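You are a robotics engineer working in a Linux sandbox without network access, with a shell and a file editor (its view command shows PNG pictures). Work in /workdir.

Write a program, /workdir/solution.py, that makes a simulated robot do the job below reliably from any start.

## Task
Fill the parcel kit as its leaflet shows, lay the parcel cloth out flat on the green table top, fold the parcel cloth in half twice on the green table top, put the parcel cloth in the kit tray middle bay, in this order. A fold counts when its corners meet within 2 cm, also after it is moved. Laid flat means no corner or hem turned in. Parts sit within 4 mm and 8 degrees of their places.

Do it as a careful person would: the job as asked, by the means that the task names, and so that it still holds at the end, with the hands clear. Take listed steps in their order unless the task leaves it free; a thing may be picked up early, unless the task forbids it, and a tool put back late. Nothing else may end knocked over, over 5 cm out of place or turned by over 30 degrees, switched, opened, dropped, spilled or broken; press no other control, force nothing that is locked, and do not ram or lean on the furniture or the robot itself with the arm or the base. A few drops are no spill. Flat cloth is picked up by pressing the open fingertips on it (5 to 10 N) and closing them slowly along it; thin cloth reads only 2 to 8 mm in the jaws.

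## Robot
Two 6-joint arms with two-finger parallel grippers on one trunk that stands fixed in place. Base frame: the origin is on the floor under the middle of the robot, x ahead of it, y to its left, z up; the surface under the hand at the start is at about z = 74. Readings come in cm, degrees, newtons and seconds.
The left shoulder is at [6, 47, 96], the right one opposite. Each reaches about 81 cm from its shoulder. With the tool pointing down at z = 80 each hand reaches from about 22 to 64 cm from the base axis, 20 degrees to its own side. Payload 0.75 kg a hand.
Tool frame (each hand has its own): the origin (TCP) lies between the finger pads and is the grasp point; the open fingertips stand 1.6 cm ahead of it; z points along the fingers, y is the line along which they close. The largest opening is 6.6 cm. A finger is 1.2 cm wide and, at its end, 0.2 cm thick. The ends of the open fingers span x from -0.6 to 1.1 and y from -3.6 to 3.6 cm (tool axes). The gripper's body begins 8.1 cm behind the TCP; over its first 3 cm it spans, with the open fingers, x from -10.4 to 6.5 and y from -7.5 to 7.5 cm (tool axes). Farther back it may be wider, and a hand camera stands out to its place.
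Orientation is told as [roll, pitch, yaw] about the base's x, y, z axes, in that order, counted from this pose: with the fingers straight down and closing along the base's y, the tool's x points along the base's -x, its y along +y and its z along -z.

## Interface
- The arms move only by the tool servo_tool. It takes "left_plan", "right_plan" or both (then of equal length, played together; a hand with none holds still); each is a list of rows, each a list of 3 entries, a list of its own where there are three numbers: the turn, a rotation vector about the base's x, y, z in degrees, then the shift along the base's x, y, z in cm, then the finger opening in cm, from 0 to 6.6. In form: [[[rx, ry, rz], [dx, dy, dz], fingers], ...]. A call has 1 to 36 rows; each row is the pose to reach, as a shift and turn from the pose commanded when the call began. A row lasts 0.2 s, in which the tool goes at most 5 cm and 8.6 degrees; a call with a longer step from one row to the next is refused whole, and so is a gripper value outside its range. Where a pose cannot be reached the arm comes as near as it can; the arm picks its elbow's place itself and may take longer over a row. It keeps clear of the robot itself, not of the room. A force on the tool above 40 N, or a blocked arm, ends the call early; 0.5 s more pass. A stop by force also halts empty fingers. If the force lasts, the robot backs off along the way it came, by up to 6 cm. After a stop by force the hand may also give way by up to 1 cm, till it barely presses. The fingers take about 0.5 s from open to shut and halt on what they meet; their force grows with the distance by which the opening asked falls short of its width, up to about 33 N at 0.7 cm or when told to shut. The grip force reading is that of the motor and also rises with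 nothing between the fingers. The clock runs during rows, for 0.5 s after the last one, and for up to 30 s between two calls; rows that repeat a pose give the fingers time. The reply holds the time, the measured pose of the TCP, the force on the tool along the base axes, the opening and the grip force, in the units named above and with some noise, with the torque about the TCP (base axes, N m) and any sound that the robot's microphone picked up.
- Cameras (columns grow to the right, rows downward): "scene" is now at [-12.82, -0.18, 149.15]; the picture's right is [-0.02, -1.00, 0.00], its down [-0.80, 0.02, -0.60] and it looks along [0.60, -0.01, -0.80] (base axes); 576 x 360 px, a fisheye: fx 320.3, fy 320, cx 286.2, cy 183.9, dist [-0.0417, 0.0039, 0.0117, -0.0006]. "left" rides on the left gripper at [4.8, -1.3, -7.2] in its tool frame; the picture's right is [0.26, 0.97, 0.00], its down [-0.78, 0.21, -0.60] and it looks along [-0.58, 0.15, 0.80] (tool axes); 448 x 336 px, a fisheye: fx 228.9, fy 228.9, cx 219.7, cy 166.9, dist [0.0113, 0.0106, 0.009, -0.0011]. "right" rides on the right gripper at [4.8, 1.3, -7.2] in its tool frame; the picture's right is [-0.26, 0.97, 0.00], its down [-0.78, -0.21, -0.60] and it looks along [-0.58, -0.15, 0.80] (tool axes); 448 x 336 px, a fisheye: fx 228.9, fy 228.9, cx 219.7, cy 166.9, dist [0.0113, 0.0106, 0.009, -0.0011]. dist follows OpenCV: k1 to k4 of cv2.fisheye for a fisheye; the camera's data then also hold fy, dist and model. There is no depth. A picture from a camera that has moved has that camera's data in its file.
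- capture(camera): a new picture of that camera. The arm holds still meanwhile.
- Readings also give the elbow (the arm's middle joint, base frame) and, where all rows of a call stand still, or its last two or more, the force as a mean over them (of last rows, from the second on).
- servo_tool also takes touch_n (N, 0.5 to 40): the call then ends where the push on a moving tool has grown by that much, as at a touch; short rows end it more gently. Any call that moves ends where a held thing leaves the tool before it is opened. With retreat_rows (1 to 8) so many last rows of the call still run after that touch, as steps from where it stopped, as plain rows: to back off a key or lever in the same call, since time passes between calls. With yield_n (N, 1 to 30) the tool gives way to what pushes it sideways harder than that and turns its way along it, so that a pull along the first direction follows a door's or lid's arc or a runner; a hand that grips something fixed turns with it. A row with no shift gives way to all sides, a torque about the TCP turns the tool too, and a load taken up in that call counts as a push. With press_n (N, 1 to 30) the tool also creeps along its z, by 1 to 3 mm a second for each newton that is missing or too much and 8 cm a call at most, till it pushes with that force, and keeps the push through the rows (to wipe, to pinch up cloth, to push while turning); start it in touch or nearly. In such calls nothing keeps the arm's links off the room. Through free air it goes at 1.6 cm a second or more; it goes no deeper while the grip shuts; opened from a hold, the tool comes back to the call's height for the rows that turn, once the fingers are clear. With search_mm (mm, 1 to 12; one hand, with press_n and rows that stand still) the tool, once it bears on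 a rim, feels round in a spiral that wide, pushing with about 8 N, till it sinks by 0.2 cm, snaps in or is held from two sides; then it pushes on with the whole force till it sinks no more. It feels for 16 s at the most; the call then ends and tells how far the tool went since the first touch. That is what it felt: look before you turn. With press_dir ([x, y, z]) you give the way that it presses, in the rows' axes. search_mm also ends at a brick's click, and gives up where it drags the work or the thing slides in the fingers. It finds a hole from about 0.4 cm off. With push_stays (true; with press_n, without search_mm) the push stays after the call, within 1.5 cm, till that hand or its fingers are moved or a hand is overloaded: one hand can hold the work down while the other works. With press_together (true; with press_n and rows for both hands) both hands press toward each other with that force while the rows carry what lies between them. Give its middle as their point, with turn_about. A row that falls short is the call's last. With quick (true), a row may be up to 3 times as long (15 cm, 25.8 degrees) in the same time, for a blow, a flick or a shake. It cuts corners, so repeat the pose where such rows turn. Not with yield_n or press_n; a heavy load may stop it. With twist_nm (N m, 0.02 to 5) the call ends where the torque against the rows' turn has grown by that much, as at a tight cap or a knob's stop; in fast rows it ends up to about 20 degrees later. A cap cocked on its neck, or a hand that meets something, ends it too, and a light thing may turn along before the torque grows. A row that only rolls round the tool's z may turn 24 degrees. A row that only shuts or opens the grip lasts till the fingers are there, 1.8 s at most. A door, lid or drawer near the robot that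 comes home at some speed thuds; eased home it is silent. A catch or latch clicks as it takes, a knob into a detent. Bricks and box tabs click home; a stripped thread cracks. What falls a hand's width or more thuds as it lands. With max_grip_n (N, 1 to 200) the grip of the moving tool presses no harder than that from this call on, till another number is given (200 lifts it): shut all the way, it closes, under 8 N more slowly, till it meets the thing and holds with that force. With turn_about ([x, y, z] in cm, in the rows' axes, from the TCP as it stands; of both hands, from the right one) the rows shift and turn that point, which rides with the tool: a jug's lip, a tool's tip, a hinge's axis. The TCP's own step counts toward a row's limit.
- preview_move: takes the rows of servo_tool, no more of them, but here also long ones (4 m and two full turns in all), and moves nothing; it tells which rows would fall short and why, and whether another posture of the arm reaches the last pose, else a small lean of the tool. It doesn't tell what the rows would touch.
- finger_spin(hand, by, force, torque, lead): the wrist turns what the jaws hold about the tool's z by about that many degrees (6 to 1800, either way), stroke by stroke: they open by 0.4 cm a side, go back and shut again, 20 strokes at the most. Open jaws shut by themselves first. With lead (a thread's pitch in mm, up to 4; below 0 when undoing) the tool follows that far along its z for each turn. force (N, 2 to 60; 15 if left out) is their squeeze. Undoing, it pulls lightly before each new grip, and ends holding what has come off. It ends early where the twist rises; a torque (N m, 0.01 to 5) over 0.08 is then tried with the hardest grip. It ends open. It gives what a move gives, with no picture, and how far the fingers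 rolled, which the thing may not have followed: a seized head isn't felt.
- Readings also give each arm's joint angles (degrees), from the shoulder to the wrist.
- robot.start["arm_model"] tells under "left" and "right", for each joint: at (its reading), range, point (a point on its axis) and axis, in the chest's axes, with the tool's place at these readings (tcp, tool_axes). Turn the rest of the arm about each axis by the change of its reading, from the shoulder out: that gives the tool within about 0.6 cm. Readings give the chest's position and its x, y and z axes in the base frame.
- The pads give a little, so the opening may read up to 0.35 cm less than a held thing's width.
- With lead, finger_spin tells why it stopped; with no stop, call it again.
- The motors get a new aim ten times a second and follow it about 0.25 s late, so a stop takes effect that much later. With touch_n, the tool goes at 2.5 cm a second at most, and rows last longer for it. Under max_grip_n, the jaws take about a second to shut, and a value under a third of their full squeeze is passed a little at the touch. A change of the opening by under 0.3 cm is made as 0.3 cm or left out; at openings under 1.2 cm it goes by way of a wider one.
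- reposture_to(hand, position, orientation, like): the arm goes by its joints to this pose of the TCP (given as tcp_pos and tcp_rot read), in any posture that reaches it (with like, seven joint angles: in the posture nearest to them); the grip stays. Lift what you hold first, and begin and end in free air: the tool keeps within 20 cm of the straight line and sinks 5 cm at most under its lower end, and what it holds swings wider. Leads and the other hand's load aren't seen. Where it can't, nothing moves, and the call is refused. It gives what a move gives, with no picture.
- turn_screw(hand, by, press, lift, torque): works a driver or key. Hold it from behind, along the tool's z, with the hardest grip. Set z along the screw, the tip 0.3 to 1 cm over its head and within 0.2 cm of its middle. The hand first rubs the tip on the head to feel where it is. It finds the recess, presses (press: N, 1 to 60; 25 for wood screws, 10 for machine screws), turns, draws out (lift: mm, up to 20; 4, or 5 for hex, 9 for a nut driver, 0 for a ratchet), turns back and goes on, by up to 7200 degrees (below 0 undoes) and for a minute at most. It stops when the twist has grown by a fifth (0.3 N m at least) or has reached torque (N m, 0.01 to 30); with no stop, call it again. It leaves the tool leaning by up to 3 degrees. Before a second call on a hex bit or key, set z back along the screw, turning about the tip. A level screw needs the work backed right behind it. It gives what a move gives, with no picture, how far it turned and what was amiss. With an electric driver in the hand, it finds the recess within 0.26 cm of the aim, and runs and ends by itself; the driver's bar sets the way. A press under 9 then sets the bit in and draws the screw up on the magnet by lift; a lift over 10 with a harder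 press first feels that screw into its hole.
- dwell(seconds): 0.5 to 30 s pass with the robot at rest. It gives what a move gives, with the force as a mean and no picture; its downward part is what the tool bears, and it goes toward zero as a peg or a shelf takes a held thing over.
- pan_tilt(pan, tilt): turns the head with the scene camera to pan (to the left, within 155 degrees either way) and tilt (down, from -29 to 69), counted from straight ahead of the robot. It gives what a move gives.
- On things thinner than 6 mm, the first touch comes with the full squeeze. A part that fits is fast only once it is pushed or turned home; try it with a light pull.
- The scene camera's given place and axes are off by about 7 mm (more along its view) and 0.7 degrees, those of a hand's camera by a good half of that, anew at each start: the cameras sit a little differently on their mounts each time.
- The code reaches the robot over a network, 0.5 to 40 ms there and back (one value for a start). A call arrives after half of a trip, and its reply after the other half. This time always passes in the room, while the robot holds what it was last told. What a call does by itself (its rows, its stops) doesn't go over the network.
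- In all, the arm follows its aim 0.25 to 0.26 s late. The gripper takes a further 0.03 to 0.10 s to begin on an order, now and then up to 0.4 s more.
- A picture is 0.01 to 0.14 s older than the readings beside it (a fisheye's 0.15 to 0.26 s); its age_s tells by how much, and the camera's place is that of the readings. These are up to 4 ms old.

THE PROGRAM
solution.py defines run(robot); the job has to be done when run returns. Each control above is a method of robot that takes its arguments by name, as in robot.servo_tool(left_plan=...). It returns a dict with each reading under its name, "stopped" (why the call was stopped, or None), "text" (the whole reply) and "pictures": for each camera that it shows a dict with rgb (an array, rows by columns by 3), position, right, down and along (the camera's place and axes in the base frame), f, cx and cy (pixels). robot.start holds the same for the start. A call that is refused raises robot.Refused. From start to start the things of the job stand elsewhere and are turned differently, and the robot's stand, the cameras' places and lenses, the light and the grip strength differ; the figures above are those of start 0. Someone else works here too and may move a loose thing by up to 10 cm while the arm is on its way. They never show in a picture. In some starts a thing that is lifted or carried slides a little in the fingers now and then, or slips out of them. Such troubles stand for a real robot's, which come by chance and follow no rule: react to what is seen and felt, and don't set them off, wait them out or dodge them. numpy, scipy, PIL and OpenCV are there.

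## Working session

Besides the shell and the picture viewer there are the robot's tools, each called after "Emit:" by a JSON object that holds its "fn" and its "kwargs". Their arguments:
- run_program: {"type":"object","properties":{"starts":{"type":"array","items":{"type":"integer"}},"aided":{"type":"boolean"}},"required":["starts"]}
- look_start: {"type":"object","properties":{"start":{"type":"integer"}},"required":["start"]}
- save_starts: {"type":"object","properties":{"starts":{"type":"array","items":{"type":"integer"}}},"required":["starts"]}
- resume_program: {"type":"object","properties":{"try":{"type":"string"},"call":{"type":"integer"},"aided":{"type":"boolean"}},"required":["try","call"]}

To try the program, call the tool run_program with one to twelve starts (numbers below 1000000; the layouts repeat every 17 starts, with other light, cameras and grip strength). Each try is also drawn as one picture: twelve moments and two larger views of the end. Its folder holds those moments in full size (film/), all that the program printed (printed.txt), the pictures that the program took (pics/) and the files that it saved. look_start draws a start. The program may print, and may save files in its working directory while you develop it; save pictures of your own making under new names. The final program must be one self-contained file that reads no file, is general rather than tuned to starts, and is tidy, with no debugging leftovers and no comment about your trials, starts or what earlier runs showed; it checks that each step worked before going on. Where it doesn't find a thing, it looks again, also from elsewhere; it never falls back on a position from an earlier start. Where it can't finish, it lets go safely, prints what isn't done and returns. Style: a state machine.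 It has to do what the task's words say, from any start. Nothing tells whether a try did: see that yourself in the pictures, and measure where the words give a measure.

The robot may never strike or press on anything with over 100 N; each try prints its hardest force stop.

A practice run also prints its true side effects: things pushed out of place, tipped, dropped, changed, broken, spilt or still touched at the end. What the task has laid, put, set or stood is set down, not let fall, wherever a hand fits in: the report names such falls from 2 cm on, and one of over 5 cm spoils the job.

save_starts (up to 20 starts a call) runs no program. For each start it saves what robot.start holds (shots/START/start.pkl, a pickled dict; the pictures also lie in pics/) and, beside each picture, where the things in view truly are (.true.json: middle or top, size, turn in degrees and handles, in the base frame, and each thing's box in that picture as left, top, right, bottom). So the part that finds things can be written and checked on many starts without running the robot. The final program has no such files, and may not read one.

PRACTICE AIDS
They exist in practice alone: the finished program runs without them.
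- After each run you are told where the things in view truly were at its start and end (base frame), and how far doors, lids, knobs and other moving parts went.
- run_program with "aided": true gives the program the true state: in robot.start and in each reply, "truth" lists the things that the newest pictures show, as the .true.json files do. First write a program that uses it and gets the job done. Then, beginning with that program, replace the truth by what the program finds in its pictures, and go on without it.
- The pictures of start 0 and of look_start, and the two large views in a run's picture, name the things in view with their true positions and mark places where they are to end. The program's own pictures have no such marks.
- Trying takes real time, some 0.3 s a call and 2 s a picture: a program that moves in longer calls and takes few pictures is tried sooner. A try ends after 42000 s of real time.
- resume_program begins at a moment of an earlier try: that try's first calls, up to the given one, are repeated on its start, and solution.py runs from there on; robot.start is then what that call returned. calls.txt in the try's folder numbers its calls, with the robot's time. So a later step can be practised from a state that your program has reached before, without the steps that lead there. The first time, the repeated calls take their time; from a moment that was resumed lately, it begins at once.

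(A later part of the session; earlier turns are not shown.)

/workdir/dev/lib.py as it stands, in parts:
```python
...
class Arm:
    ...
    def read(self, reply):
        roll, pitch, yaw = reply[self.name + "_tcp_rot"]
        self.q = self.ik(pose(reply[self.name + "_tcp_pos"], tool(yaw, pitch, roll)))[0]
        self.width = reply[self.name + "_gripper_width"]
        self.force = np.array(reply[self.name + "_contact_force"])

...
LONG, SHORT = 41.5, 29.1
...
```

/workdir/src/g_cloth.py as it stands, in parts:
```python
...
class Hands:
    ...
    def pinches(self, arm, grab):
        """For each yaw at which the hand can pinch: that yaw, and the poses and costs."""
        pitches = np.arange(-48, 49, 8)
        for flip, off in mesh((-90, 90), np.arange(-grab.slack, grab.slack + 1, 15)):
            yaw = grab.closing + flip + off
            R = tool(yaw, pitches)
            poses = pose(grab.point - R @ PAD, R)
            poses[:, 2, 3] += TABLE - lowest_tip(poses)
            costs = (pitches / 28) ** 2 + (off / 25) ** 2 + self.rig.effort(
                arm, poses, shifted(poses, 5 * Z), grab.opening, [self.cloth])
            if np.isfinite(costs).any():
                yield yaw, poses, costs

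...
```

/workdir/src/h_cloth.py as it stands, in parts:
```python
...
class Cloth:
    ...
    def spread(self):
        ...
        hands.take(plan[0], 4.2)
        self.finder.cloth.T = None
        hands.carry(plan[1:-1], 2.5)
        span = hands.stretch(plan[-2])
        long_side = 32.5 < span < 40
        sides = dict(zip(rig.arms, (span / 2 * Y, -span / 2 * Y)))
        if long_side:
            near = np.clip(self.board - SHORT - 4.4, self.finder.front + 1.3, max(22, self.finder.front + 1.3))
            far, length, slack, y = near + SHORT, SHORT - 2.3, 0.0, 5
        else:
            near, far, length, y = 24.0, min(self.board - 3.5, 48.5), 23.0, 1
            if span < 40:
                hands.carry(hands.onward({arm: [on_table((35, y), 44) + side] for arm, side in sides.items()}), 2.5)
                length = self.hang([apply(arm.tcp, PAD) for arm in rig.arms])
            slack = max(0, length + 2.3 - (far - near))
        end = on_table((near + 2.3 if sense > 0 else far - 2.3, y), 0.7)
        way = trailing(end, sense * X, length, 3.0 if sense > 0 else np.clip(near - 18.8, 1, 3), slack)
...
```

```bash
cd /workdir && cat src/z_job.py && cat dev/t22.py && cat dev/fake.py && cat src/e_outline.py
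```

```text
# ---------------------------------------------------------------- the job

class Job:
    """The state machine. Each state gives the name of the next one."""

    PATIENCE = 14

    def __init__(self, robot):
        self.rig = Rig(robot)
        self.finder = Finder(self.rig)
        self.kit = Kit(self.rig, self.finder)
        self.cloth = Cloth(self.rig, self.finder)
        self.calibrated = False
        self.views = []

    @property
    def carrier(self):
        return next((arm for arm in self.rig.arms[::-1] if arm.load), None)

    @property
    def progress(self):
        return sum(slot.thing is not None for slot in self.kit.slots) + self.cloth.stage

    def wake(self):
        rig = self.rig
        rig.call("pan_tilt", pan=-3, tilt=52)
        rig.must({arm: arm.line(arm.tcp, pose(pos(arm.tcp) * (0, 1, 0) + (28, 0, 106), DOWN)) for arm in rig.arms})
        rig.park(*rig.arms)
        return "calibrate"

    def calibrate(self):
        self.finder.overview()
        snap('scene', self.finder.scene)  # DBG
        self.views = self.finder.calibrate()
        self.calibrated = True
        return "survey"

    def survey(self):
        self.finder.look_around(self.views)
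        for t in self.finder.parts: log(t.shape.name, t.T, dbg.truth(t) if t.T is not None else '')  # DBG
        self.views = []
        return "take"

    def take(self):
        return self.kit.take() if self.kit.slot else "inspect"

    def pass_on(self):
        self.kit.pass_block()
        return "seat"

    def set_down(self):
        self.kit.set_down(self.carrier)
        return "take"

    def seat(self):
        self.kit.seat()
        return "take"

    def inspect(self):
        return self.cloth.inspect()

    def spread(self):
        return self.cloth.spread()

    def fetch(self):
        return self.cloth.fetch()

    def fold(self):
        return self.cloth.fold()

    def stow(self):
        return self.cloth.stow()

    def check(self):
        return self.cloth.check()

    def regain(self):
        """Lays down whatever of the cloth the hands still hold."""
        self.cloth.put_down()
        return "inspect"

    def recover(self):
        """Frees the hands, looks at everything anew, and goes back to the step that is due."""
        rig, finder, kit = self.rig, self.finder, self.kit
        for arm in rig.arms[::-1]:
            if arm.load and not holds(arm, arm.load.shape):
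                if rig.other(arm).load is None:
                    arm.load.T = arm.tcp @ arm.held
                    finder.lose(arm.load)
                arm.load = None
        if rig.left.load and rig.right.load:
            kit.let_go(rig.left, OPEN, 8)
        for arm in rig.arms:
            if not arm.load and arm.grip < 1:
                rig.fingers({arm: OPEN})
            rig.rise(arm)
        if not self.calibrated:
            rig.park(*rig.arms)
            return "calibrate"
        if not self.carrier:
            kit.check_slot()
        rig.park(*rig.arms)
        tray = finder.tray.T
        finder.refresh(finder.overview())
        snap('recover', finder.scene)  # DBG
        if not self.carrier:
            finder.look_around([finder.scene], (False, True), finder.trace)
            return "take"
        moved = norm(pos(finder.tray.T) - pos(tray)) > 1
        return "seat" if moved and self.carrier is rig.right and self.carrier.load.standing else "set down"

    def give_up(self):
        """Puts down what the hands hold, and tells what is left to do."""
        left = [f"the {slot.shape.name} is not in its place" for slot in self.kit.slots if not slot.thing]
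        print("Not done:", "; ".join(left + list(Cloth.DUTIES[self.cloth.stage:])))
        for arm in self.rig.arms[::-1]:
            if arm.load:
                self.kit.abandon(arm)
        if not self.kit.slot:
            self.cloth.put_down()
        return "finish"

    def finish(self):
        for arm in self.rig.arms:
            self.rig.rise(arm)
        self.rig.park(*self.rig.arms)
        return "done"

    STATES = {"wake": wake, "calibrate": calibrate, "survey": survey, "take": take, "pass on": pass_on,
              "set down": set_down, "seat": seat, "recover": recover, "inspect": inspect, "spread": spread,
              "fetch": fetch, "fold": fold, "stow": stow, "check": check, "regain": regain,
              "give up": give_up, "finish": finish}

    def run(self, state="wake"):
        best, idle = self.progress, 0
        while state != "done":
            dbg.mark(self, state, globals())  # DBG
            try:
                state = self.STATES[state](self)
            except Retry as problem:
                print(f"{state}: {problem}")
                log('RETRY', problem)  # DBG
                state = {"give up": "finish", "finish": "done"}.get(state, "recover" if self.kit.slot else "regain")
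            best, idle = max(best, self.progress), 0 if self.progress > best else idle + 1
            if idle == self.PATIENCE and state not in ("finish", "done"):
                state = "give up"


def run(robot):
    if (again := dbg.resumed(robot, globals())): return again[0].run(again[1])  # DBG
    Job(robot).run()
# the cloth states on the kinematic stand-in with a drawn cloth
import sys,time; sys.path.insert(0,'/workdir/dev')
import fake,dbg,lib; from lib import *
G=vars(lib); dbg.ECHO[0]=False; dbg.QUIET[0]=True; L=[]
lib.log=lambda *a: L.append(a)
def show(*keys): 
    r=' ; '.join(' '.join(dbg.fmt(x) for x in a) for a in L if a[0] in keys); L.clear(); return r
def rect(m,a,b): return np.array([m+s*a/2+t*b/2 for s,t in ((1,1),(1,-1),(-1,-1),(-1,1))])
def step(job,st):
    t0,r0=time.process_time(),job.rig.robot.t
    try: n=job.STATES[st](job)
    except Retry as e: n='RETRY '+str(e)
    return '%s>%s %.0fcpu %.0fs'%(st,n,time.process_time()-t0,job.rig.robot.t-r0)
for s in eval(sys.argv[1]):
    job=fake.make(G,s); R=job.rig.robot; c=job.cloth; print('==',s,'front',job.finder.front,'board %.1f'%c.board,flush=True)
    c.hands.stretch=lambda p:[37,25,45][s%3]
    if 'heap' in sys.argv:
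        t=next(t for t in R.truth if t['name']=='parcel cloth'); P=np.array(t['corners']+t['own_corners'])[:,:2]; R.poly=cv2.convexHull(np.float32(P))[:,0]
        print(step(job,'inspect'),step(job,'spread'),show('pair','lay')[:330])
    if 'fold' in sys.argv:
        near=np.clip(c.board-SHORT-4.4,job.finder.front+1.3,max(22,job.finder.front+1.3)); Rz=turn(2,float(s%5-2)*2)
        R.poly=rect(on_table((near+SHORT/2,5)),Rz@X*SHORT,Rz@Y*LONG); c.expect(R.poly.mean(0),X*SHORT,Y*LONG)
        for k in (1,2):
            ex=[]; orig=c.expect; c.expect=lambda *a:(ex.append(a),orig(*a))
            print(step(job,'inspect'),step(job,'fold'),[(int(a[2]),a[3].round().tolist(),a[4].tolist(),round(float(a[6]),1)) for a in L if a[0]=='fold way'],'tilts',[round(float(np.degrees(np.arccos(-T[2,2])))) for a in L if a[0]=='fold plan' for p in a[1] for T in p]); L.clear()
            if not ex: break
            R.poly=rect(*ex[0]); c.expect=orig
        else: print(step(job,'inspect'),step(job,'stow'),show('stow')[:250],step(job,'check'))
# kinematic stand-in for the robot, to catch coding errors
import sys,pickle,json; sys.path.insert(0,'/workdir/dev')
import dbg; dbg.ECHO[0]=True
import numpy as np
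def make(G,s):
    import t11
    for k in ('Rig','Finder','Kit','View','LEAFLET','Heap','Chart'): setattr(t11,k,G[k])
    rig,f,kit=t11.build(s); start=rig.robot.start
    truth=json.load(open(f'/workdir/shots/{s}/pics/000_scene.true.json'))['things']
    from scipy.spatial.transform import Rotation as Ro
    class Fake:
        class Refused(Exception): pass
        def __init__(s): s.start=start; s.T={a.name:a.park.copy() for a in rig.arms}; s.w={a.name:6.6 for a in rig.arms}; s.t=0
        def reply(s,**k):
            r=dict(time=s.t,stopped=None,text='',truth=truth,**k)
            for n,T in s.T.items():
                r[n+'_tcp_pos']=T[:3,3].tolist(); r[n+'_tcp_rot']=Ro.from_matrix(T[:3,:3]@G['DOWN']).as_euler('xyz',True).tolist(); r[n+'_gripper_width']=max(s.w[n],.35); r[n+'_contact_force']=[0,0,0]
            return r
        def servo_tool(s,left_plan=None,right_plan=None,**o):
            for n,p in (('left',left_plan),('right',right_plan)):
                if p:
                    assert len(p)<=36
                    a=np.array([[0]*6]+[r[0]+r[1] for r in p]); d=np.diff(a,axis=0); assert G['norm'](d[:,3:]).max()<5.01 and G['norm'](d[:,:3]).max()<8.7
                    s.T[n]=G['pose'](s.T[n][:3,3]+p[-1][1],G['rot'](p[-1][0])@s.T[n][:3,:3]); s.w[n]=p[-1][2]
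            s.t+=.5+.2*len(left_plan or right_plan); return s.reply()
        def capture(s,camera):
            p=dict(start['pictures'][camera])
            if getattr(s,'poly',None) is not None:
                import cv2
                h,w=p['rgb'].shape[:2]; a=getattr(rig,camera,None); F=a.tcp@a.mount if a else G['camera_pose'](p)
                uv=np.stack(np.meshgrid(np.arange(w),np.arange(h)),-1).reshape(-1,1,2).astype(np.float64)
                d=cv2.fisheye.undistortPoints(uv,np.array([[p['f'],0,p['cx']],[0,p['fy'],p['cy']],[0,0,1]]),np.array(p['dist'],float))[:,0]
                d=np.c_[d,np.ones(len(d))]@F[:3,:3].T; P=F[:3,3]+d*((74.15-F[2,3])/np.minimum(d[:,2],-1e-3))[:,None]
                m=np.zeros((2000,2000),np.uint8); cv2.fillPoly(m,[np.int32((np.array(s.poly)[:,:2]+(0,100))*10)],1)
                c=np.clip(np.int32((P[:,:2]+(0,100))*10),0,1999); ins=m[c[:,1],c[:,0]].reshape(h,w,1)
                p['rgb']=np.uint8(np.where(ins,(215,205,180),(85,125,95)))
                if a:
                    v=G['View'](p,F); [v.hide(G['apply'](a.tcp,x)) for x in G['finger_points'](a.width,(1.6,-5,-7))]; p['rgb'][v.hidden>0]=(40,40,36)
            return s.reply(pictures={camera:p})
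        def pan_tilt(s,**k): return s.reply()
        def dwell(s,**k): return s.reply()
    rig.robot=Fake()
    for a in rig.arms: a.command=a.park.copy(); a.trail[:]=0; a.learn=lambda m:None
    job=G['Job'].__new__(G['Job']); job.__init__(rig.robot); job.rig,job.finder,job.kit=rig,f,kit; job.cloth=G['Cloth'](rig,f); f.front=max(17.9,f.tray.T[0,3]-17); f.overview=lambda: None; f.follow=lambda *a: None; rig.robot.truth=truth
    for a in rig.arms+[None]: rig.picture(a)
    while kit.slot:
        sl=kit.slot; t=next(t for t in rig.things if t.shape is not None and getattr(t.shape,'name','')==sl.shape.name and not t.placed); t.T,t.placed,sl.thing=sl.T,True,t
    return job
if __name__=='__main__':
    G={'__name__':'x'}; exec(compile(open('/workdir/solution.py').read(),'/workdir/solution.py','exec'),G)
    for s in eval(sys.argv[1]):
        job=make(G,s); print('==',s,job.STATES[sys.argv[2] if len(sys.argv)>2 else 'finish'](job))
# ---------------------------------------------------------------- seeing the cloth

LONG, SHORT = 41.5, 29.1


class Corner:
    """A tip of the cloth's outline, the heading into the cloth there, and how like a free corner it is."""

    def __init__(self, point, inward, score):
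        self.point, self.inward, self.score = on_table(point), inward, score


class Outline:
    """What some views show of the cloth on the table."""

    STEP = 0.2

    def __init__(self, views, front):
        chart = self.chart = Chart((front + 0.3, -48), (front + 58, 40), self.STEP)
        total, weights = 0, 1e-6
        for view in views:
            values, seen = chart.draw(view, view.covered(), TABLE + 0.15)
            weight = seen * (view.lens[0] / norm(on_table(chart.xy) - view.eye)) ** 2 * (4 - 3 * values)
            total, weights = total + weight * values, weights + weight
        self.values, self.seen = np.float32(total / weights), np.uint8(weights > 1e-3)
        self.mask = largest(cv2.morphologyEx(np.uint8(self.values > 0.5), cv2.MORPH_OPEN, np.ones((3, 3))), 3)
        self.area = self.mask.sum() * self.STEP ** 2
        if self.area < 25:
            raise Retry("the cloth is not in view")
        cells = cv2.findContours(np.uint8(self.mask), cv2.RETR_EXTERNAL, cv2.CHAIN_APPROX_NONE)[0][0][:, 0, ::-1]
        rim = chart.place(np.vstack([cells, cells[:1]]))
        arcs = np.r_[0, np.cumsum(norm(np.diff(rim, axis=0)))]
        rim = np.stack([np.interp(np.arange(0, arcs[-1], self.STEP), arcs, column) for column in rim.T], -1)
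        self.rim = sum(np.roll(rim, k, 0) for k in (-1, 0, 1)) / 3
        self.sure = self.at(cv2.erode(self.seen, np.ones((5, 5)), borderValue=0), self.rim) > 0
        self.middle = on_table(chart.xy[self.mask].mean(0))

    def at(self, image, points):
        return sample(image, self.chart.cell(points)[..., ::-1])

    def corners(self):
        """The tips of the outline, the likeliest corners first."""
        rim, count = self.rim, len(self.rim)
        sides, bows, straights, gaps = [], [], [], []
        for sense in (1, -1):
            arcs = rim[(np.arange(count)[:, None] + sense * np.arange(4, 50)) % count]
            side = unit(arcs[:, 12:17].mean(1) - arcs[:, :3].mean(1))
            across = side[:, ::-1] * (1, -1)
            offsets = np.abs(((arcs - arcs[:, :3].mean(1)[:, None]) * across[:, None]).sum(-1))
            sides.append(side)
            bows.append(offsets[:, :18].max(1))
            straights.append(np.cumprod(offsets < 0.3 + 0.015 * np.arange(46), 1).mean(1))
            gaps.append(((rim - arcs[:, :3].mean(1)) * across).sum(-1))
        angles = np.degrees(np.arccos(np.clip((sides[0] * sides[1]).sum(-1), -1, 1)))
        inward = unit(sides[0] + sides[1])
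        scores = (np.exp(-0.5 * ((angles - 88) / 16) ** 2) / (1 + (np.hypot(*bows) / 0.45) ** 2)
                  / (1 + (np.hypot(*gaps) / 0.35) ** 2) * (0.3 + 0.7 * np.sqrt(straights[0] * straights[1])))
        scores = np.maximum(scores * (0.12 + 0.88 * self.sure), 0.04 * (1 - angles / 160))
        scores *= self.at(np.uint8(self.mask), rim + 1.5 * inward) > 0
        corners = []
        while scores.max() > 0.005:
            k = scores.argmax()
            corners.append(Corner(rim[k] - 0.15 * inward[k], heading(inward[k]), scores[k]))
            scores[norm(rim - rim[k]) < 3] = 0
        return corners

    def border(self, a, b, shares, reach):
        """How far the border lies to the right of the line from a to b, at these shares of it; nan where unseen."""
        steps = np.linspace(-reach, reach, 81)
        points = (a + shares[:, None] * (b - a))[:, None] + steps[:, None] * np.cross(unit(b - a), Z)
        values = self.at(self.values, points)
        inside = np.minimum.accumulate(np.maximum.accumulate(values[:, ::-1], 1)[:, ::-1], 1)
        known = (self.at(self.seen, points) > 0).all(1) & (inside[:, 0] > 0.9) & (inside[:, -1] < 0.1)
        return np.where(known, reach * (2 * inside.mean(1) - 1), np.nan)

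    def quad(self):
        """The corners, anticlockwise, at which the outline's four straight sides meet."""
        corners = on_table(cv2.boxPoints(cv2.minAreaRect(np.float32(self.rim))))
        corners = corners[np.argsort(heading(corners - corners.mean(0)))]
        shares = np.linspace(0.12, 0.88, 30)
        for reach in (2.0, 0.8):
            lines = []
            for a, b in zip(corners, np.roll(corners, -1, 0)):
                ends = straight(shares, self.border(a, b, shares, reach))
                a, b = np.array([a, b]) + np.nan_to_num(ends)[:, None] * np.cross(unit(b - a), Z)
                lines.append(np.cross([*a[:2], 1], [*b[:2], 1]))
            meets = np.cross(np.roll(lines, 1, 0), lines)
            corners = on_table(meets[:, :2] / meets[:, 2:])
        return corners

    def fault(self, size, over, under, flat):
        """What keeps the outline from being a rectangle of this size, within these margins; None if nothing."""
        quad = self.quad()
        sides = norm(np.roll(quad, -1, 0) - quad)
        misses = sides - np.tile(size if sides[0] > sides[1] else size[::-1], 2)
        polygon = np.float32(quad[:, :2])
        depths = np.array([cv2.pointPolygonTest(polygon, point, True) for point in self.rim[self.sure].tolist()])
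        clear = norm(self.rim[self.sure][:, None] - polygon).min(1) > 4
        sharp = [corner.point for corner in self.corners() if corner.score > 0.06]
        tips = [min((norm(point - corner) for point in sharp), default=np.inf) for corner in quad]
        log('shape', sides, 'area', self.area / np.prod(size), 'depths', depths.min(), depths[clear].max(), 'tips', tips, 'sure', self.sure.mean())  # DBG
        if misses.max() > over or misses.min() < -under:
            return f"it measures {sides[::2].mean():.1f} by {sides[1::2].mean():.1f} cm"
        if max(-depths.min(), depths[clear].max()) > (1.3 if flat else 2.5):
            return "a side is not straight"
        if flat and max(tips) > 2.8:
            return "a corner is turned in"
        return None


def straight(shares, values):
    """The values at shares 0 and 1 of a straight line through the known values, outliers left aside."""
    known = np.isfinite(values)
    if known.sum() < 4:
        return np.full(2, np.nan)
    factors, values = np.stack([1 - shares, shares], -1)[known], values[known]
    ends = np.full(2, np.median(values))
    for scale in (0.6, 0.3, 0.2, 0.2):
        weights = 1 / (1 + ((values - factors @ ends) / scale) ** 2)
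        ends = np.linalg.solve(factors.T * weights @ factors + 0.02 * np.array([[1, -1], [-1, 1]]), factors.T @ (weights * values))
    return ends
```

```bash
cd /workdir && cat dev/dbg.py && cat dev/build.py && cat dev/resume.txt; wc src/*.py
```

```text
import numpy as np, pickle, cv2, time, os
from PIL import Image
np.set_printoptions(suppress=True,linewidth=220,precision=2)
QUIET=[False]; ECHO=[False]; STATE={'t':0,'n':0}
def fmt(a):
    if isinstance(a,np.ndarray) and a.shape==(4,4):
        return 'P(%.2f %.2f %.2f|x %.1f|z %.3f %.3f %.3f)'%(*a[:3,3],np.degrees(np.arctan2(a[1,0],a[0,0])),*a[:3,2])
    if isinstance(a,(float,np.floating)): return '%.2f'%a
    if isinstance(a,(list,tuple)): return '('+' '.join(fmt(x) for x in a)+')'
    return str(a)
def log(*a):
    s='[%d %.0f] '%(STATE['n'],STATE['t'])+' '.join(fmt(x) for x in a)
    if ECHO[0]: print(s)
    elif not QUIET[0]:
        with open('log.txt','a') as f: f.write(s+'\n')
def keep(name,obj):
    if ECHO[0] or QUIET[0]: return
    os.makedirs('keep',exist_ok=True)
    pickle.dump(obj,open('keep/%s.pkl'%name,'wb'))
def overlay(view,items=(),z=1):
    im=view.rgb.copy(); im[view.hidden>0]=im[view.hidden>0]//2+np.uint8([0,0,50])
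    im=cv2.resize(im,None,fx=z,fy=z,interpolation=cv2.INTER_CUBIC)
    for k,it in enumerate(items):
        P=it[0].edges(it[1],view.eye)[0] if isinstance(it,tuple) else np.reshape(it,(-1,3))
        for u in (view.pixel(P)+.5)*z-.5: cv2.circle(im,(int(round(u[0])),int(round(u[1]))),1 if isinstance(it,tuple) else 2,[(0,255,255),(255,255,0),(255,0,255)][k%3],-1)
    return im
def snap(name,view,items=()):
    if ECHO[0] or QUIET[0]: return
    os.makedirs('dbg',exist_ok=True)
    im=view if isinstance(view,np.ndarray) else overlay(view,items,2)
    Image.fromarray(im).save('dbg/%04d_%s.jpg'%(STATE['n'],name.replace(' ','_')),quality=90)
def truth(thing):
    """the true entry nearest to a thing's supposed middle, as text"""
    try:
        T=thing.T;m=thing.middle if hasattr(thing.shape,'length') else T[:3,3]-T[:3,2]*thing.shape.half[2]
        t=min((t for t in STATE['truth'] if t['name']==thing.shape.name),key=lambda t:np.linalg.norm(t['centre']-m))
        return 'mine-true %s true %s yaw %s tilt %s'%((m-t['centre']).round(2),t['centre'],t.get('yaw'),t.get('tilt'))
    except Exception as e: return ''
def _shared(G): return {k:v for k,v in G.items() if k in ('TRAY','BLACK','PINK','REEL','BOTTLE','CANDLE','WAX','SEAL','LEAFLET')}
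def checkpoint(job,state,G):
    if ECHO[0] or QUIET[0]: return
    ids={id(v):k for k,v in _shared(G).items()};ids[id(job.rig.robot)]='robot'
    class P(pickle.Pickler):
        def persistent_id(s,o):
            if isinstance(o,type) and G.get(o.__name__) is o: return 'class '+o.__name__
            return ids.get(id(o))
        def reducer_override(s,o):
            if type(o).__name__=='View': return (object.__new__,(type(o),),dict(o.__dict__,maps=None))
            return NotImplemented
    os.makedirs('keep',exist_ok=True)
    P(open('keep/ck%04d.pkl'%STATE['n'],'wb'),2).dump((job,state,dict(STATE)))
def restore(path,robot,G):
    class U(pickle.Unpickler):
        def persistent_load(s,k): return robot if k=='robot' else G[k[6:]] if k.startswith('class ') else G[k]
    job,state,st=U(open(path,'rb')).load();STATE.update(st)
    return job,state
def resumed(robot,G):
    """(job,state) if this run is a resume; dev/resume.json maps 'time' of the moment to a checkpoint"""
    import glob,json
    if robot.start.get('time',0)<1: return None
    best=None
    for d in open('/workdir/dev/resume.txt').read().split():
        for l in open(f'/workdir/runs/{d}/log.txt'):
            if ' CHECKPOINT ' in l:
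                w=l.split();k=w.index('CHECKPOINT');miss=abs(float(w[k+2])-robot.start['left_tcp_pos'][0])+abs(float(w[k+3])-robot.start['right_tcp_pos'][1])+abs(float(w[k+4])-robot.start['time'])/20
                if best is None or miss<=best[0]: best=(miss,f'/workdir/runs/{d}/keep/ck%04d.pkl'%int(w[k+1]))
    job,state=restore(best[1],robot,G);log('resumed',best)
    return job,state
def mark(job,state,G):
    log('STATE',state,'CHECKPOINT',STATE['n'],job.rig.left.fk(job.rig.left.q)[0,3],job.rig.right.fk(job.rig.right.q)[1,3],float(STATE['t']))
    checkpoint(job,state,G)
# ---- cloth
V={}; BIAS=[np.eye(4)]
def tc():
    return next((t for t in STATE.get('truth') or [] if t['name']=='parcel cloth'),None)
def own():
    t=tc(); return None if not t or 'own_corners' not in t else np.array(t['own_corners'])@BIAS[0][:3,:3].T+BIAS[0][:3,3]
def view(c,v,name='v'):
    if ECHO[0] or QUIET[0]: return
    name+='-'+(v.arm.name if v.arm else 'scene'); snap(name,v.rgb)
    if V.get('keep'): keep('view%04d_%s'%(STATE['n'],name),dict(rgb=v.rgb,lens=v.lens,frame=v.frame,hidden=v.hidden,reference=v.reference,arm=v.arm and v.arm.name,truth=STATE.get('truth') or [],tcps=[b.tcp for b in c.rig.arms],bias=BIAS[0],tray=c.finder.tray.T,leaflet=c.finder.leaflet.T))
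def status(name):
    C=own()
    if C is not None:
        D=np.linalg.norm(C[:,None,:2]-C[:,:2],axis=-1)
        log('TRUE',name,C.round(1).tolist(),'open',tc()['lies_open'],'top',tc()['top_z'],'d01 %.1f d32 %.1f d03 %.1f d12 %.1f max %.1f'%(D[0,1],D[3,2],D[0,3],D[1,2],D.max()))
def shots(c,name):
    if not V.get('shots'): return
    for a in [a for a in c.rig.arms if a.tcp[0,3]>18 and abs(a.tcp[1,3])<56][:2]+[None]*(name!='pinched'): view(c,c.rig.picture(a),name)
    status(name); log('widths',[a.width for a in c.rig.arms],[a.tcp[:3,3] for a in c.rig.arms])
def crease(c,across):
    C=own()
    if C is None: return ''
    out=[]
    for a,b in (c.rig.arms,c.rig.arms[::-1]):
        p,q=[x.tcp[:3,:3]@(.25,0,1.6)+x.tcp[:3,3] for x in (a,b)]; d=(C-p)@across; near=np.linalg.norm(C-p,axis=1)<np.linalg.norm(C-q,axis=1)
        out.append(d[near].round(2).tolist())
    return 'true offsets %s'%out
def outline(c,vs):
    status('look')
    if ECHO[0] or QUIET[0]: return
    o=c.outline; m=o.middle; H=27; st=H/195; g=np.arange(H,-H,-st)[:390]; P=np.stack(np.meshgrid(g+m[0],g+m[1],[74.15],indexing='ij'),-1)[:,:,0]; acc=0;w=0
    for v in vs:
        k=v.sees(P)*(1/np.linalg.norm(P-v.eye,axis=-1))**8; u=v.pixel(P).astype(np.float32); acc=acc+k[...,None]*cv2.remap(v.rgb,u[...,0],u[...,1],cv2.INTER_LINEAR); w=w+k
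    im=np.ascontiguousarray(np.uint8(acc/(w[...,None]+1e-40))); U=lambda p:(int(round((m[1]+H-p[1])/st)),int(round((m[0]+H-p[0])/st)))
    for p,s in zip(o.rim,o.sure): cv2.circle(im,U(p),0,(0,0,255) if s else (255,0,255))
    for k,p in enumerate(own() if own() is not None else []): cv2.circle(im,U(p),2,(255,0,0),-1); cv2.putText(im,str(k),U(p-(2,0,0)),0,.4,(255,0,0),1)
    for k in o.corners()[:6]:
        a=np.radians(k.inward); cv2.line(im,U(k.point),U(k.point+2.3*np.array([np.cos(a),np.sin(a),0])),(0,255,255),1); cv2.putText(im,'%d'%(100*k.score),U(k.point+(1,0,0)),0,.45,(255,255,0),1)
    cv2.putText(im,'%.0f %.0f'%tuple(m[:2]),(300,385),0,.45,(255,255,255),1); snap('top',im)
import glob,sys,re
# usage: build.py [final | driver.py]
src=''.join(open(f).read() for f in sorted(glob.glob('/workdir/src/*.py')))
open('/workdir/dev/lib.py','w').write(src)
a=sys.argv[1] if len(sys.argv)>1 else None
if a=='final': src=''.join(l for l in src.splitlines(True) if not l.rstrip().endswith('# DBG'))
elif a and a!='dev': src+='\n\n'+open(a).read()
if a: open('/workdir/solution.py','w').write(src)
010_start0 010_start3
   324   1794  13566 src/a_base.py
   559   3571  28014 src/b_vision.py
    58    299   2705 src/c_calib.py
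   292   1646  14617 src/d_rig.py
   275   1838  15149 src/e_find.py
   122    807   6677 src/e_outline.py
   498   3155  26737 src/f_kit.py
   200   1223   9910 src/g_cloth.py
   405   2811  23102 src/h_cloth.py
   151    497   5202 src/z_job.py
  2884  17641 145679 total
```

```bash
cd /workdir && python3 - <<'E'
import re
p='src/g_cloth.py'; s=open(p).read()
s=s.replace("pitches = np.arange(-48, 49, 8)","pitches = np.arange(-48, 49, 4)")
open(p,'w').write(s)
p='src/h_cloth.py'; s=open(p).read()
s=s.replace("far, length, slack, y = near + SHORT, SHORT - 2.3, 0.0, 5","far, length, slack, y = near + SHORT, SHORT - 2.3, 0.0, 2")
open(p,'w').write(s)
p='dev/t22.py'; s=open(p).read()
s=s.replace("(near+SHORT/2,5)","(near+SHORT/2,float(__import__('os').environ.get('YC',2)))")
open(p,'w').write(s)
E
python3 dev/build.py dev && (timeout 560 python3 dev/t22.py "(0,1,2,3,4,5,6,7)" fold > /tmp/a.txt 2>&1 & timeout 560 python3 dev/t22.py "(8,9,10,11,12,13,14,15,16)" fold > /tmp/b.txt 2>&1; wait; cat /tmp/a.txt /tmp/b.txt | cut -c1-420)
```

```text
== 0 front 17.9 board 52.2
the cloth is not flat yet: it measures 29.3 by 40.0 cm
inspect>spread 2cpu 10s fold>inspect 2cpu 27s [(94, [24.0, 3.0], [1.0, 0.0], inf), (-85, [24.0, 3.0], [1.0, 0.0], inf), (4, [34.0, 11.0], [-0.0, -1.0], 3.7)] tilts [12, 12, 12, 12]
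inspect>fold 1cpu 9s fold>inspect 2cpu 29s [(-89, [34.0, 8.0], [-0.0, -1.0], 5.4)] tilts [0, 16, 24, 12]
inspect>stow 1cpu 6s stow>check 1cpu 51s stow [26.33 -1.8  74.  ] [23.96 -6.4  74.  ] ((1 0.85) (-1 2.18)) (P(26.69 -1.80 75.64|x -179.6|z -0.070 -0.000 -0.998) P(26.57 -35.80 77.00|x -179.7|z 0.000 0.000 -1.000)) check>RETRY the packet is not in the middle bay 0cpu 5s
== 1 front 22.0 board 59.6
inspect>fold 1cpu 6s fold>inspect 5cpu 30s [(92, [24.0, 3.0], [1.0, 0.0], inf), (-87, [24.0, 3.0], [1.0, 0.0], inf), (2, [38.0, 11.0], [-0.0, -1.0], 8.7), (2, [38.0, 11.0], [-0.0, -1.0], inf), (2, [38.0, -5.0], [0.0, 1.0], 6.8), (2, [38.0, -5.0], [0.0, 1.0], inf), (92, [45.0, 3.0], [-1.0, -0.0], 6.8), (-87, [45.0, 3.0], [-1.0, -0.0], inf), (92, [24.0, 3.0], [1.0, 0.0], 7.2), (-87, [24.0, 3.0], [1.0, 0.0], inf), (2, [
inspect>fold 1cpu 4s fold>inspect 8cpu 24s [(0, [34.0, 8.0], [-0.0, -1.0], inf), (0, [34.0, 8.0], [-0.0, -1.0], inf), (0, [34.0, -2.0], [0.0, 1.0], 6.1), (0, [34.0, -2.0], [0.0, 1.0], inf), (89, [24.0, 3.0], [1.0, 0.0], inf), (-90, [24.0, 3.0], [1.0, 0.0], inf), (89, [39.0, 3.0], [-1.0, -0.0], 8.9), (-90, [39.0, 3.0], [-1.0, -0.0], inf), (0, [34.0, 8.0], [-0.0, -1.0], inf), (0, [34.0, 8.0], [-0.0, -1.0], inf), (0, [3
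inspect>stow 1cpu 7s stow>check 1cpu 54s stow [25.89  7.8  74.  ] [23.5 12.4 74. ] ((1 6.19) (-1 6.05)) (P(26.03 7.80 75.67|x 179.9|z 0.070 -0.000 -0.998) P(31.15 -40.20 77.00|x 179.9|z 0.000 0.000 -1.000)) check>RETRY the packet is not in the middle bay 0cpu 5s
== 2 front 17.9 board 51.8
inspect>fold 1cpu 9s fold>inspect 2cpu 26s [(90, [24.0, 3.0], [1.0, 0.0], inf), (-89, [24.0, 3.0], [1.0, 0.0], inf), (0, [34.0, 11.0], [-0.0, -1.0], 4.2)] tilts [12, 8, 12, 12]
inspect>fold 1cpu 9s fold>inspect 1cpu 29s [(89, [34.0, 8.0], [-0.0, -1.0], 5.0)] tilts [12, 0, 0, 36]
inspect>stow 1cpu 9s stow>check 1cpu 52s stow [42.11 -1.85 74.  ] [44.51 -6.47 74.  ] ((1 1.74) (-1 1.85)) (P(42.02 -1.85 75.79|x 180.0|z 0.208 -0.000 -0.978) P(42.39 -40.76 77.00|x -179.4|z 0.000 0.000 -1.000)) check>RETRY the packet is not in the middle bay 0cpu 6s
== 3 front 17.9 board 52.9
inspect>fold 1cpu 6s fold>inspect 2cpu 26s [(88, [24.0, 3.0], [1.0, 0.0], inf), (-91, [24.0, 3.0], [1.0, 0.0], inf), (-1, [34.0, 11.0], [-0.0, -1.0], 3.7)] tilts [12, 8, 12, 12]
inspect>fold 1cpu 9s fold>inspect 2cpu 29s [(89, [34.0, 8.0], [-0.0, -1.0], 5.0)] tilts [12, 0, 0, 36]
inspect>stow 1cpu 9s stow>check 1cpu 53s stow [42.11 -1.84 74.  ] [44.51 -6.46 74.  ] ((1 1.64) (-1 1.64)) (P(42.03 -1.84 75.79|x 180.0|z 0.208 -0.000 -0.978) P(42.39 -50.75 77.00|x -179.4|z 0.000 0.000 -1.000)) check>RETRY the packet is not in the middle bay 0cpu 7s
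== 4 front 22.0 board 58.9
inspect>fold 2cpu 10s fold>inspect 2cpu 26s [(85, [24.0, 3.0], [1.0, 0.0], 6.7), (-94, [24.0, 3.0], [1.0, 0.0], inf), (-4, [38.0, 11.0], [-0.0, -1.0], 6.8), (-4, [38.0, 11.0], [-0.0, -1.0], inf), (-4, [38.0, -5.0], [0.0, 1.0], 5.9)] tilts [20, 12, 36, 12]
inspect>fold 1cpu 4s fold>inspect 1cpu 29s [(89, [34.0, 8.0], [-0.0, -1.0], 5.0)] tilts [12, 0, 0, 36]
inspect>stow 1cpu 9s stow>check 1cpu 53s stow [25.89 -1.69 74.  ] [23.49 -6.27 74.  ] ((1 1.29) (-1 1.36)) (P(26.25 -1.69 75.64|x 180.0|z -0.070 0.000 -0.998) P(31.16 -55.76 77.00|x -179.5|z 0.000 0.000 -1.000)) check>RETRY the packet is not in the middle bay 0cpu 6s
== 5 front 17.9 board 47.8
inspect>fold 2cpu 10s fold>inspect 3cpu 27s [(94, [24.0, 3.0], [1.0, 0.0], inf), (-85, [24.0, 3.0], [1.0, 0.0], inf), (4, [34.0, 11.0], [-0.0, -1.0], 6.0), (4, [34.0, 11.0], [-0.0, -1.0], 8.5), (4, [34.0, -5.0], [0.0, 1.0], 5.3)] tilts [20, 12, 24, 12]
inspect>fold 1cpu 9s fold>inspect 1cpu 29s [(-89, [33.0, 8.0], [-0.0, -1.0], 5.4)] tilts [0, 12, 12, 48]
inspect>RETRY no free way for the right arm 1cpu 0s stow>RETRY the cloth is not in view 1cpu 10s stow [46.4  -0.93 74.  ] [48.8  -5.55 74.  ] ((1 4.11) (-1 3.86)) (P(45.98 -0.93 75.91|x 180.0|z 0.407 -0.000 -0.914) P(46.15 -53.76 77.02|x -179.3|z 0.201 -0.054 -0.978)) check>RETRY the packet is not in the middle bay 0cpu 4s
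== 6 front 22.0 board 62.0
inspect>fold 1cpu 6s fold>inspect 5cpu 28s [(92, [24.0, 3.0], [1.0, 0.0], inf), (-87, [24.0, 3.0], [1.0, 0.0], inf), (2, [38.0, 11.0], [-0.0, -1.0], 8.5), (2, [38.0, 11.0], [-0.0, -1.0], inf), (2, [38.0, -5.0], [0.0, 1.0], 6.7), (2, [38.0, -5.0], [0.0, 1.0], inf), (92, [45.0, 3.0], [-1.0, -0.0], 7.1), (-87, [45.0, 3.0], [-1.0, -0.0], inf), (92, [24.0, 3.0], [1.0, 0.0], 7.5), (-87, [24.0, 3.0], [1.0, 0.0], inf), (2, [
inspect>fold 1cpu 4s fold>inspect 1cpu 29s [(89, [34.0, 8.0], [-0.0, -1.0], 5.0)] tilts [12, 0, 0, 36]
inspect>stow 1cpu 9s stow>check 1cpu 52s stow [25.89 -1.68 74.  ] [23.49 -6.26 74.  ] ((1 1.36) (-1 1.49)) (P(26.25 -1.68 75.64|x -180.0|z -0.070 -0.000 -0.998) P(31.16 -45.76 77.00|x -179.5|z 0.000 0.000 -1.000)) check>RETRY the packet is not in the middle bay 0cpu 5s
== 7 front 17.9 board 57.3
inspect>fold 1cpu 6s fold>inspect 2cpu 26s [(90, [24.0, 3.0], [1.0, 0.0], 8.4), (-89, [24.0, 3.0], [1.0, 0.0], inf), (0, [34.0, 11.0], [-0.0, -1.0], 6.7), (0, [34.0, 11.0], [-0.0, -1.0], inf), (0, [34.0, -5.0], [0.0, 1.0], 4.6)] tilts [16, 4, 24, 12]
inspect>fold 1cpu 8s fold>inspect 1cpu 29s [(-89, [34.0, 8.0], [-0.0, -1.0], 4.8)] tilts [4, 12, 24, 12]
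inspect>stow 1cpu 6s stow>check 1cpu 52s stow [42.12 -1.79 74.  ] [44.53 -6.39 74.  ] ((1 3.18) (-1 1.53)) (P(41.92 -1.79 75.84|x -179.9|z 0.276 0.000 -0.961) P(42.37 -40.80 77.00|x -179.9|z 0.000 0.000 -1.000)) check>RETRY the packet is not in the middle bay 0cpu 6s
== 8 front 22.0 board 53.8
inspect>fold 1cpu 6s fold>inspect 5cpu 28s [(87, [24.0, 3.0], [1.0, 0.0], 7.4), (-92, [24.0, 3.0], [1.0, 0.0], inf), (-2, [38.0, 11.0], [-0.0, -1.0], 7.5), (-2, [38.0, 11.0], [-0.0, -1.0], inf), (-2, [38.0, -5.0], [0.0, 1.0], 6.6), (-2, [38.0, -5.0], [0.0, 1.0], inf), (87, [45.0, 3.0], [-1.0, -0.0], 7.3), (-92, [45.0, 3.0], [-1.0, -0.0], inf), (87, [24.0, 3.0], [1.0, 0.0], 7.4), (-92, [24.0, 3.0], [1.0, 0.0], inf), (
inspect>fold 2cpu 10s fold>inspect 2cpu 30s [(-89, [34.0, 8.0], [-0.0, -1.0], 5.1)] tilts [0, 12, 24, 12]
inspect>stow 1cpu 6s stow>check 1cpu 52s stow [42.11 -1.69 74.  ] [44.5  -6.27 74.  ] ((1 3.78) (-1 1.60)) (P(41.91 -1.69 75.84|x 180.0|z 0.276 -0.000 -0.961) P(47.32 -45.75 77.00|x 179.6|z 0.000 0.000 -1.000)) check>RETRY the packet is not in the middle bay 0cpu 5s
== 9 front 22.0 board 58.3
inspect>fold 2cpu 10s fold>inspect 5cpu 27s [(85, [24.0, 3.0], [1.0, 0.0], 7.1), (-94, [24.0, 3.0], [1.0, 0.0], inf), (-4, [38.0, 11.0], [-0.0, -1.0], 7.1), (-4, [38.0, 11.0], [-0.0, -1.0], inf), (-4, [38.0, -5.0], [0.0, 1.0], 6.3), (-4, [38.0, -5.0], [0.0, 1.0], inf), (85, [45.0, 3.0], [-1.0, -0.0], 6.7), (-94, [45.0, 3.0], [-1.0, -0.0], inf), (85, [24.0, 3.0], [1.0, 0.0], 7.0), (-94, [24.0, 3.0], [1.0, 0.0], inf), 
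inspect>fold 2cpu 10s fold>inspect 2cpu 29s [(89, [34.0, 8.0], [-0.0, -1.0], 5.2)] tilts [12, 0, 0, 36]
inspect>stow 1cpu 9s stow>check 1cpu 52s stow [25.89 -1.81 74.  ] [23.49 -6.41 74.  ] ((1 1.39) (-1 1.49)) (P(26.25 -1.81 75.64|x -180.0|z -0.070 -0.000 -0.998) P(31.14 -45.81 77.00|x -180.0|z 0.000 0.000 -1.000)) check>RETRY the packet is not in the middle bay 0cpu 5s
== 10 front 17.9 board 56.1
inspect>fold 1cpu 6s fold>inspect 5cpu 28s [(94, [24.0, 3.0], [1.0, 0.0], inf), (-85, [24.0, 3.0], [1.0, 0.0], inf), (4, [34.0, 11.0], [-0.0, -1.0], 6.8), (4, [34.0, 11.0], [-0.0, -1.0], inf), (4, [34.0, -5.0], [0.0, 1.0], 6.2), (4, [34.0, -5.0], [0.0, 1.0], inf), (94, [44.0, 3.0], [-1.0, -0.0], 8.0), (-85, [44.0, 3.0], [-1.0, -0.0], inf), (94, [24.0, 3.0], [1.0, 0.0], inf), (-85, [24.0, 3.0], [1.0, 0.0], inf), (4, [
inspect>fold 1cpu 5s fold>inspect 1cpu 29s [(-89, [34.0, 8.0], [-0.0, -1.0], 4.8)] tilts [0, 12, 24, 12]
inspect>stow 1cpu 8s stow>check 1cpu 52s stow [42.12 -1.81 74.  ] [44.52 -6.41 74.  ] ((1 2.59) (-1 1.86)) (P(42.03 -1.81 75.79|x 180.0|z 0.208 -0.000 -0.978) P(42.36 -40.81 77.00|x 180.0|z 0.000 0.000 -1.000)) check>RETRY the packet is not in the middle bay 0cpu 6s
== 11 front 17.9 board 52.2
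inspect>fold 1cpu 9s fold>inspect 2cpu 26s [(92, [24.0, 3.0], [1.0, 0.0], inf), (-87, [24.0, 3.0], [1.0, 0.0], inf), (2, [34.0, 11.0], [-0.0, -1.0], 4.2)] tilts [12, 8, 12, 12]
inspect>fold 1cpu 9s fold>inspect 2cpu 29s [(89, [34.0, 8.0], [-0.0, -1.0], 5.0)] tilts [12, 0, 0, 36]
inspect>stow 1cpu 9s stow>check 1cpu 52s stow [42.11 -1.84 74.  ] [44.5  -6.47 74.  ] ((1 1.70) (-1 1.75)) (P(42.02 -1.84 75.79|x 179.9|z 0.208 -0.000 -0.978) P(42.38 -45.76 77.00|x -179.5|z 0.000 0.000 -1.000)) check>RETRY the packet is not in the middle bay 0cpu 7s
== 12 front 22.0 board 61.6
inspect>fold 1cpu 6s fold>inspect 6cpu 28s [(89, [24.0, 3.0], [1.0, 0.0], inf), (-90, [24.0, 3.0], [1.0, 0.0], inf), (0, [38.0, 11.0], [-0.0, -1.0], 8.5), (0, [38.0, 11.0], [-0.0, -1.0], inf), (0, [38.0, -5.0], [0.0, 1.0], 6.7), (0, [38.0, -5.0], [0.0, 1.0], inf), (89, [45.0, 3.0], [-1.0, -0.0], 7.0), (-90, [45.0, 3.0], [-1.0, -0.0], inf), (89, [24.0, 3.0], [1.0, 0.0], 7.4), (-90, [24.0, 3.0], [1.0, 0.0], inf), (0, [
inspect>fold 1cpu 5s fold>inspect 2cpu 29s [(89, [34.0, 8.0], [-0.0, -1.0], 5.0)] tilts [12, 0, 0, 36]
inspect>stow 1cpu 9s stow>check 1cpu 52s stow [25.89 -1.68 74.  ] [23.49 -6.26 74.  ] ((1 1.38) (-1 1.49)) (P(26.25 -1.68 75.64|x 180.0|z -0.070 0.000 -0.998) P(31.16 -45.76 77.00|x -179.5|z 0.000 0.000 -1.000)) check>RETRY the packet is not in the middle bay 0cpu 5s
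== 13 front 17.9 board 53.1
inspect>fold 1cpu 6s fold>inspect 2cpu 26s [(88, [24.0, 3.0], [1.0, 0.0], inf), (-91, [24.0, 3.0], [1.0, 0.0], inf), (-1, [34.0, 11.0], [-0.0, -1.0], 3.6)] tilts [12, 8, 12, 12]
inspect>fold 1cpu 9s fold>inspect 2cpu 29s [(89, [34.0, 8.0], [-0.0, -1.0], 4.9)] tilts [12, 0, 12, 36]
inspect>stow 1cpu 9s stow>check 1cpu 53s stow [42.12 -1.81 74.  ] [44.52 -6.41 74.  ] ((1 3.60) (-1 1.65)) (P(42.03 -1.81 75.79|x -180.0|z 0.208 0.000 -0.978) P(42.36 -50.81 77.00|x -180.0|z 0.000 0.000 -1.000)) check>RETRY the packet is not in the middle bay 0cpu 7s
== 14 front 22.0 board 58.0
inspect>fold 2cpu 10s fold>inspect 5cpu 27s [(85, [24.0, 3.0], [1.0, 0.0], 7.1), (-94, [24.0, 3.0], [1.0, 0.0], inf), (-4, [38.0, 11.0], [-0.0, -1.0], 7.1), (-4, [38.0, 11.0], [-0.0, -1.0], inf), (-4, [38.0, -5.0], [0.0, 1.0], 6.3), (-4, [38.0, -5.0], [0.0, 1.0], inf), (85, [45.0, 3.0], [-1.0, -0.0], 6.7), (-94, [45.0, 3.0], [-1.0, -0.0], inf), (85, [24.0, 3.0], [1.0, 0.0], 7.0), (-94, [24.0, 3.0], [1.0, 0.0], inf), 
inspect>fold 2cpu 10s fold>inspect 2cpu 29s [(89, [34.0, 8.0], [-0.0, -1.0], 5.2)] tilts [12, 0, 0, 36]
inspect>stow 1cpu 9s stow>check 1cpu 52s stow [25.89 -1.82 74.  ] [23.49 -6.42 74.  ] ((1 1.39) (-1 2.31)) (P(26.25 -1.82 75.64|x 180.0|z -0.070 0.000 -0.998) P(31.13 -45.81 77.00|x 179.9|z 0.000 0.000 -1.000)) check>RETRY the packet is not in the middle bay 0cpu 5s
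== 15 front 17.9 board 58.5
inspect>fold 1cpu 6s fold>inspect 5cpu 28s [(94, [24.0, 3.0], [1.0, 0.0], inf), (-85, [24.0, 3.0], [1.0, 0.0], inf), (4, [34.0, 11.0], [-0.0, -1.0], 6.8), (4, [34.0, 11.0], [-0.0, -1.0], inf), (4, [34.0, -5.0], [0.0, 1.0], 6.2), (4, [34.0, -5.0], [0.0, 1.0], inf), (94, [44.0, 3.0], [-1.0, -0.0], 8.0), (-85, [44.0, 3.0], [-1.0, -0.0], inf), (94, [24.0, 3.0], [1.0, 0.0], inf), (-85, [24.0, 3.0], [1.0, 0.0], inf), (4, [
inspect>fold 1cpu 5s fold>inspect 2cpu 29s [(-89, [34.0, 8.0], [-0.0, -1.0], 4.8)] tilts [0, 12, 24, 12]
inspect>stow 1cpu 8s stow>check 1cpu 53s stow [42.11 -1.82 74.  ] [44.52 -6.42 74.  ] ((1 1.65) (-1 1.64)) (P(42.02 -1.82 75.79|x -179.9|z 0.208 0.000 -0.978) P(42.36 -50.81 77.00|x -179.9|z 0.000 0.000 -1.000)) check>RETRY the packet is not in the middle bay 0cpu 7s
== 16 front 22.0 board 60.0
inspect>fold 1cpu 6s fold>inspect 6cpu 28s [(92, [24.0, 3.0], [1.0, 0.0], inf), (-87, [24.0, 3.0], [1.0, 0.0], inf), (2, [38.0, 11.0], [-0.0, -1.0], 8.5), (2, [38.0, 11.0], [-0.0, -1.0], inf), (2, [38.0, -5.0], [0.0, 1.0], 6.7), (2, [38.0, -5.0], [0.0, 1.0], inf), (92, [45.0, 3.0], [-1.0, -0.0], 7.1), (-87, [45.0, 3.0], [-1.0, -0.0], inf), (92, [24.0, 3.0], [1.0, 0.0], 7.5), (-87, [24.0, 3.0], [1.0, 0.0], inf), (2, [
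inspect>fold 1cpu 5s fold>inspect 2cpu 29s [(89, [34.0, 8.0], [-0.0, -1.0], 5.0)] tilts [12, 0, 0, 36]
inspect>stow 1cpu 9s stow>check 1cpu 52s stow [25.89 -1.69 74.  ] [23.49 -6.26 74.  ] ((1 1.38) (-1 1.49)) (P(26.25 -1.69 75.64|x -180.0|z -0.070 -0.000 -0.998) P(31.16 -45.76 77.00|x -179.5|z 0.000 0.000 -1.000)) check>RETRY the packet is not in the middle bay 0cpu 5s
```

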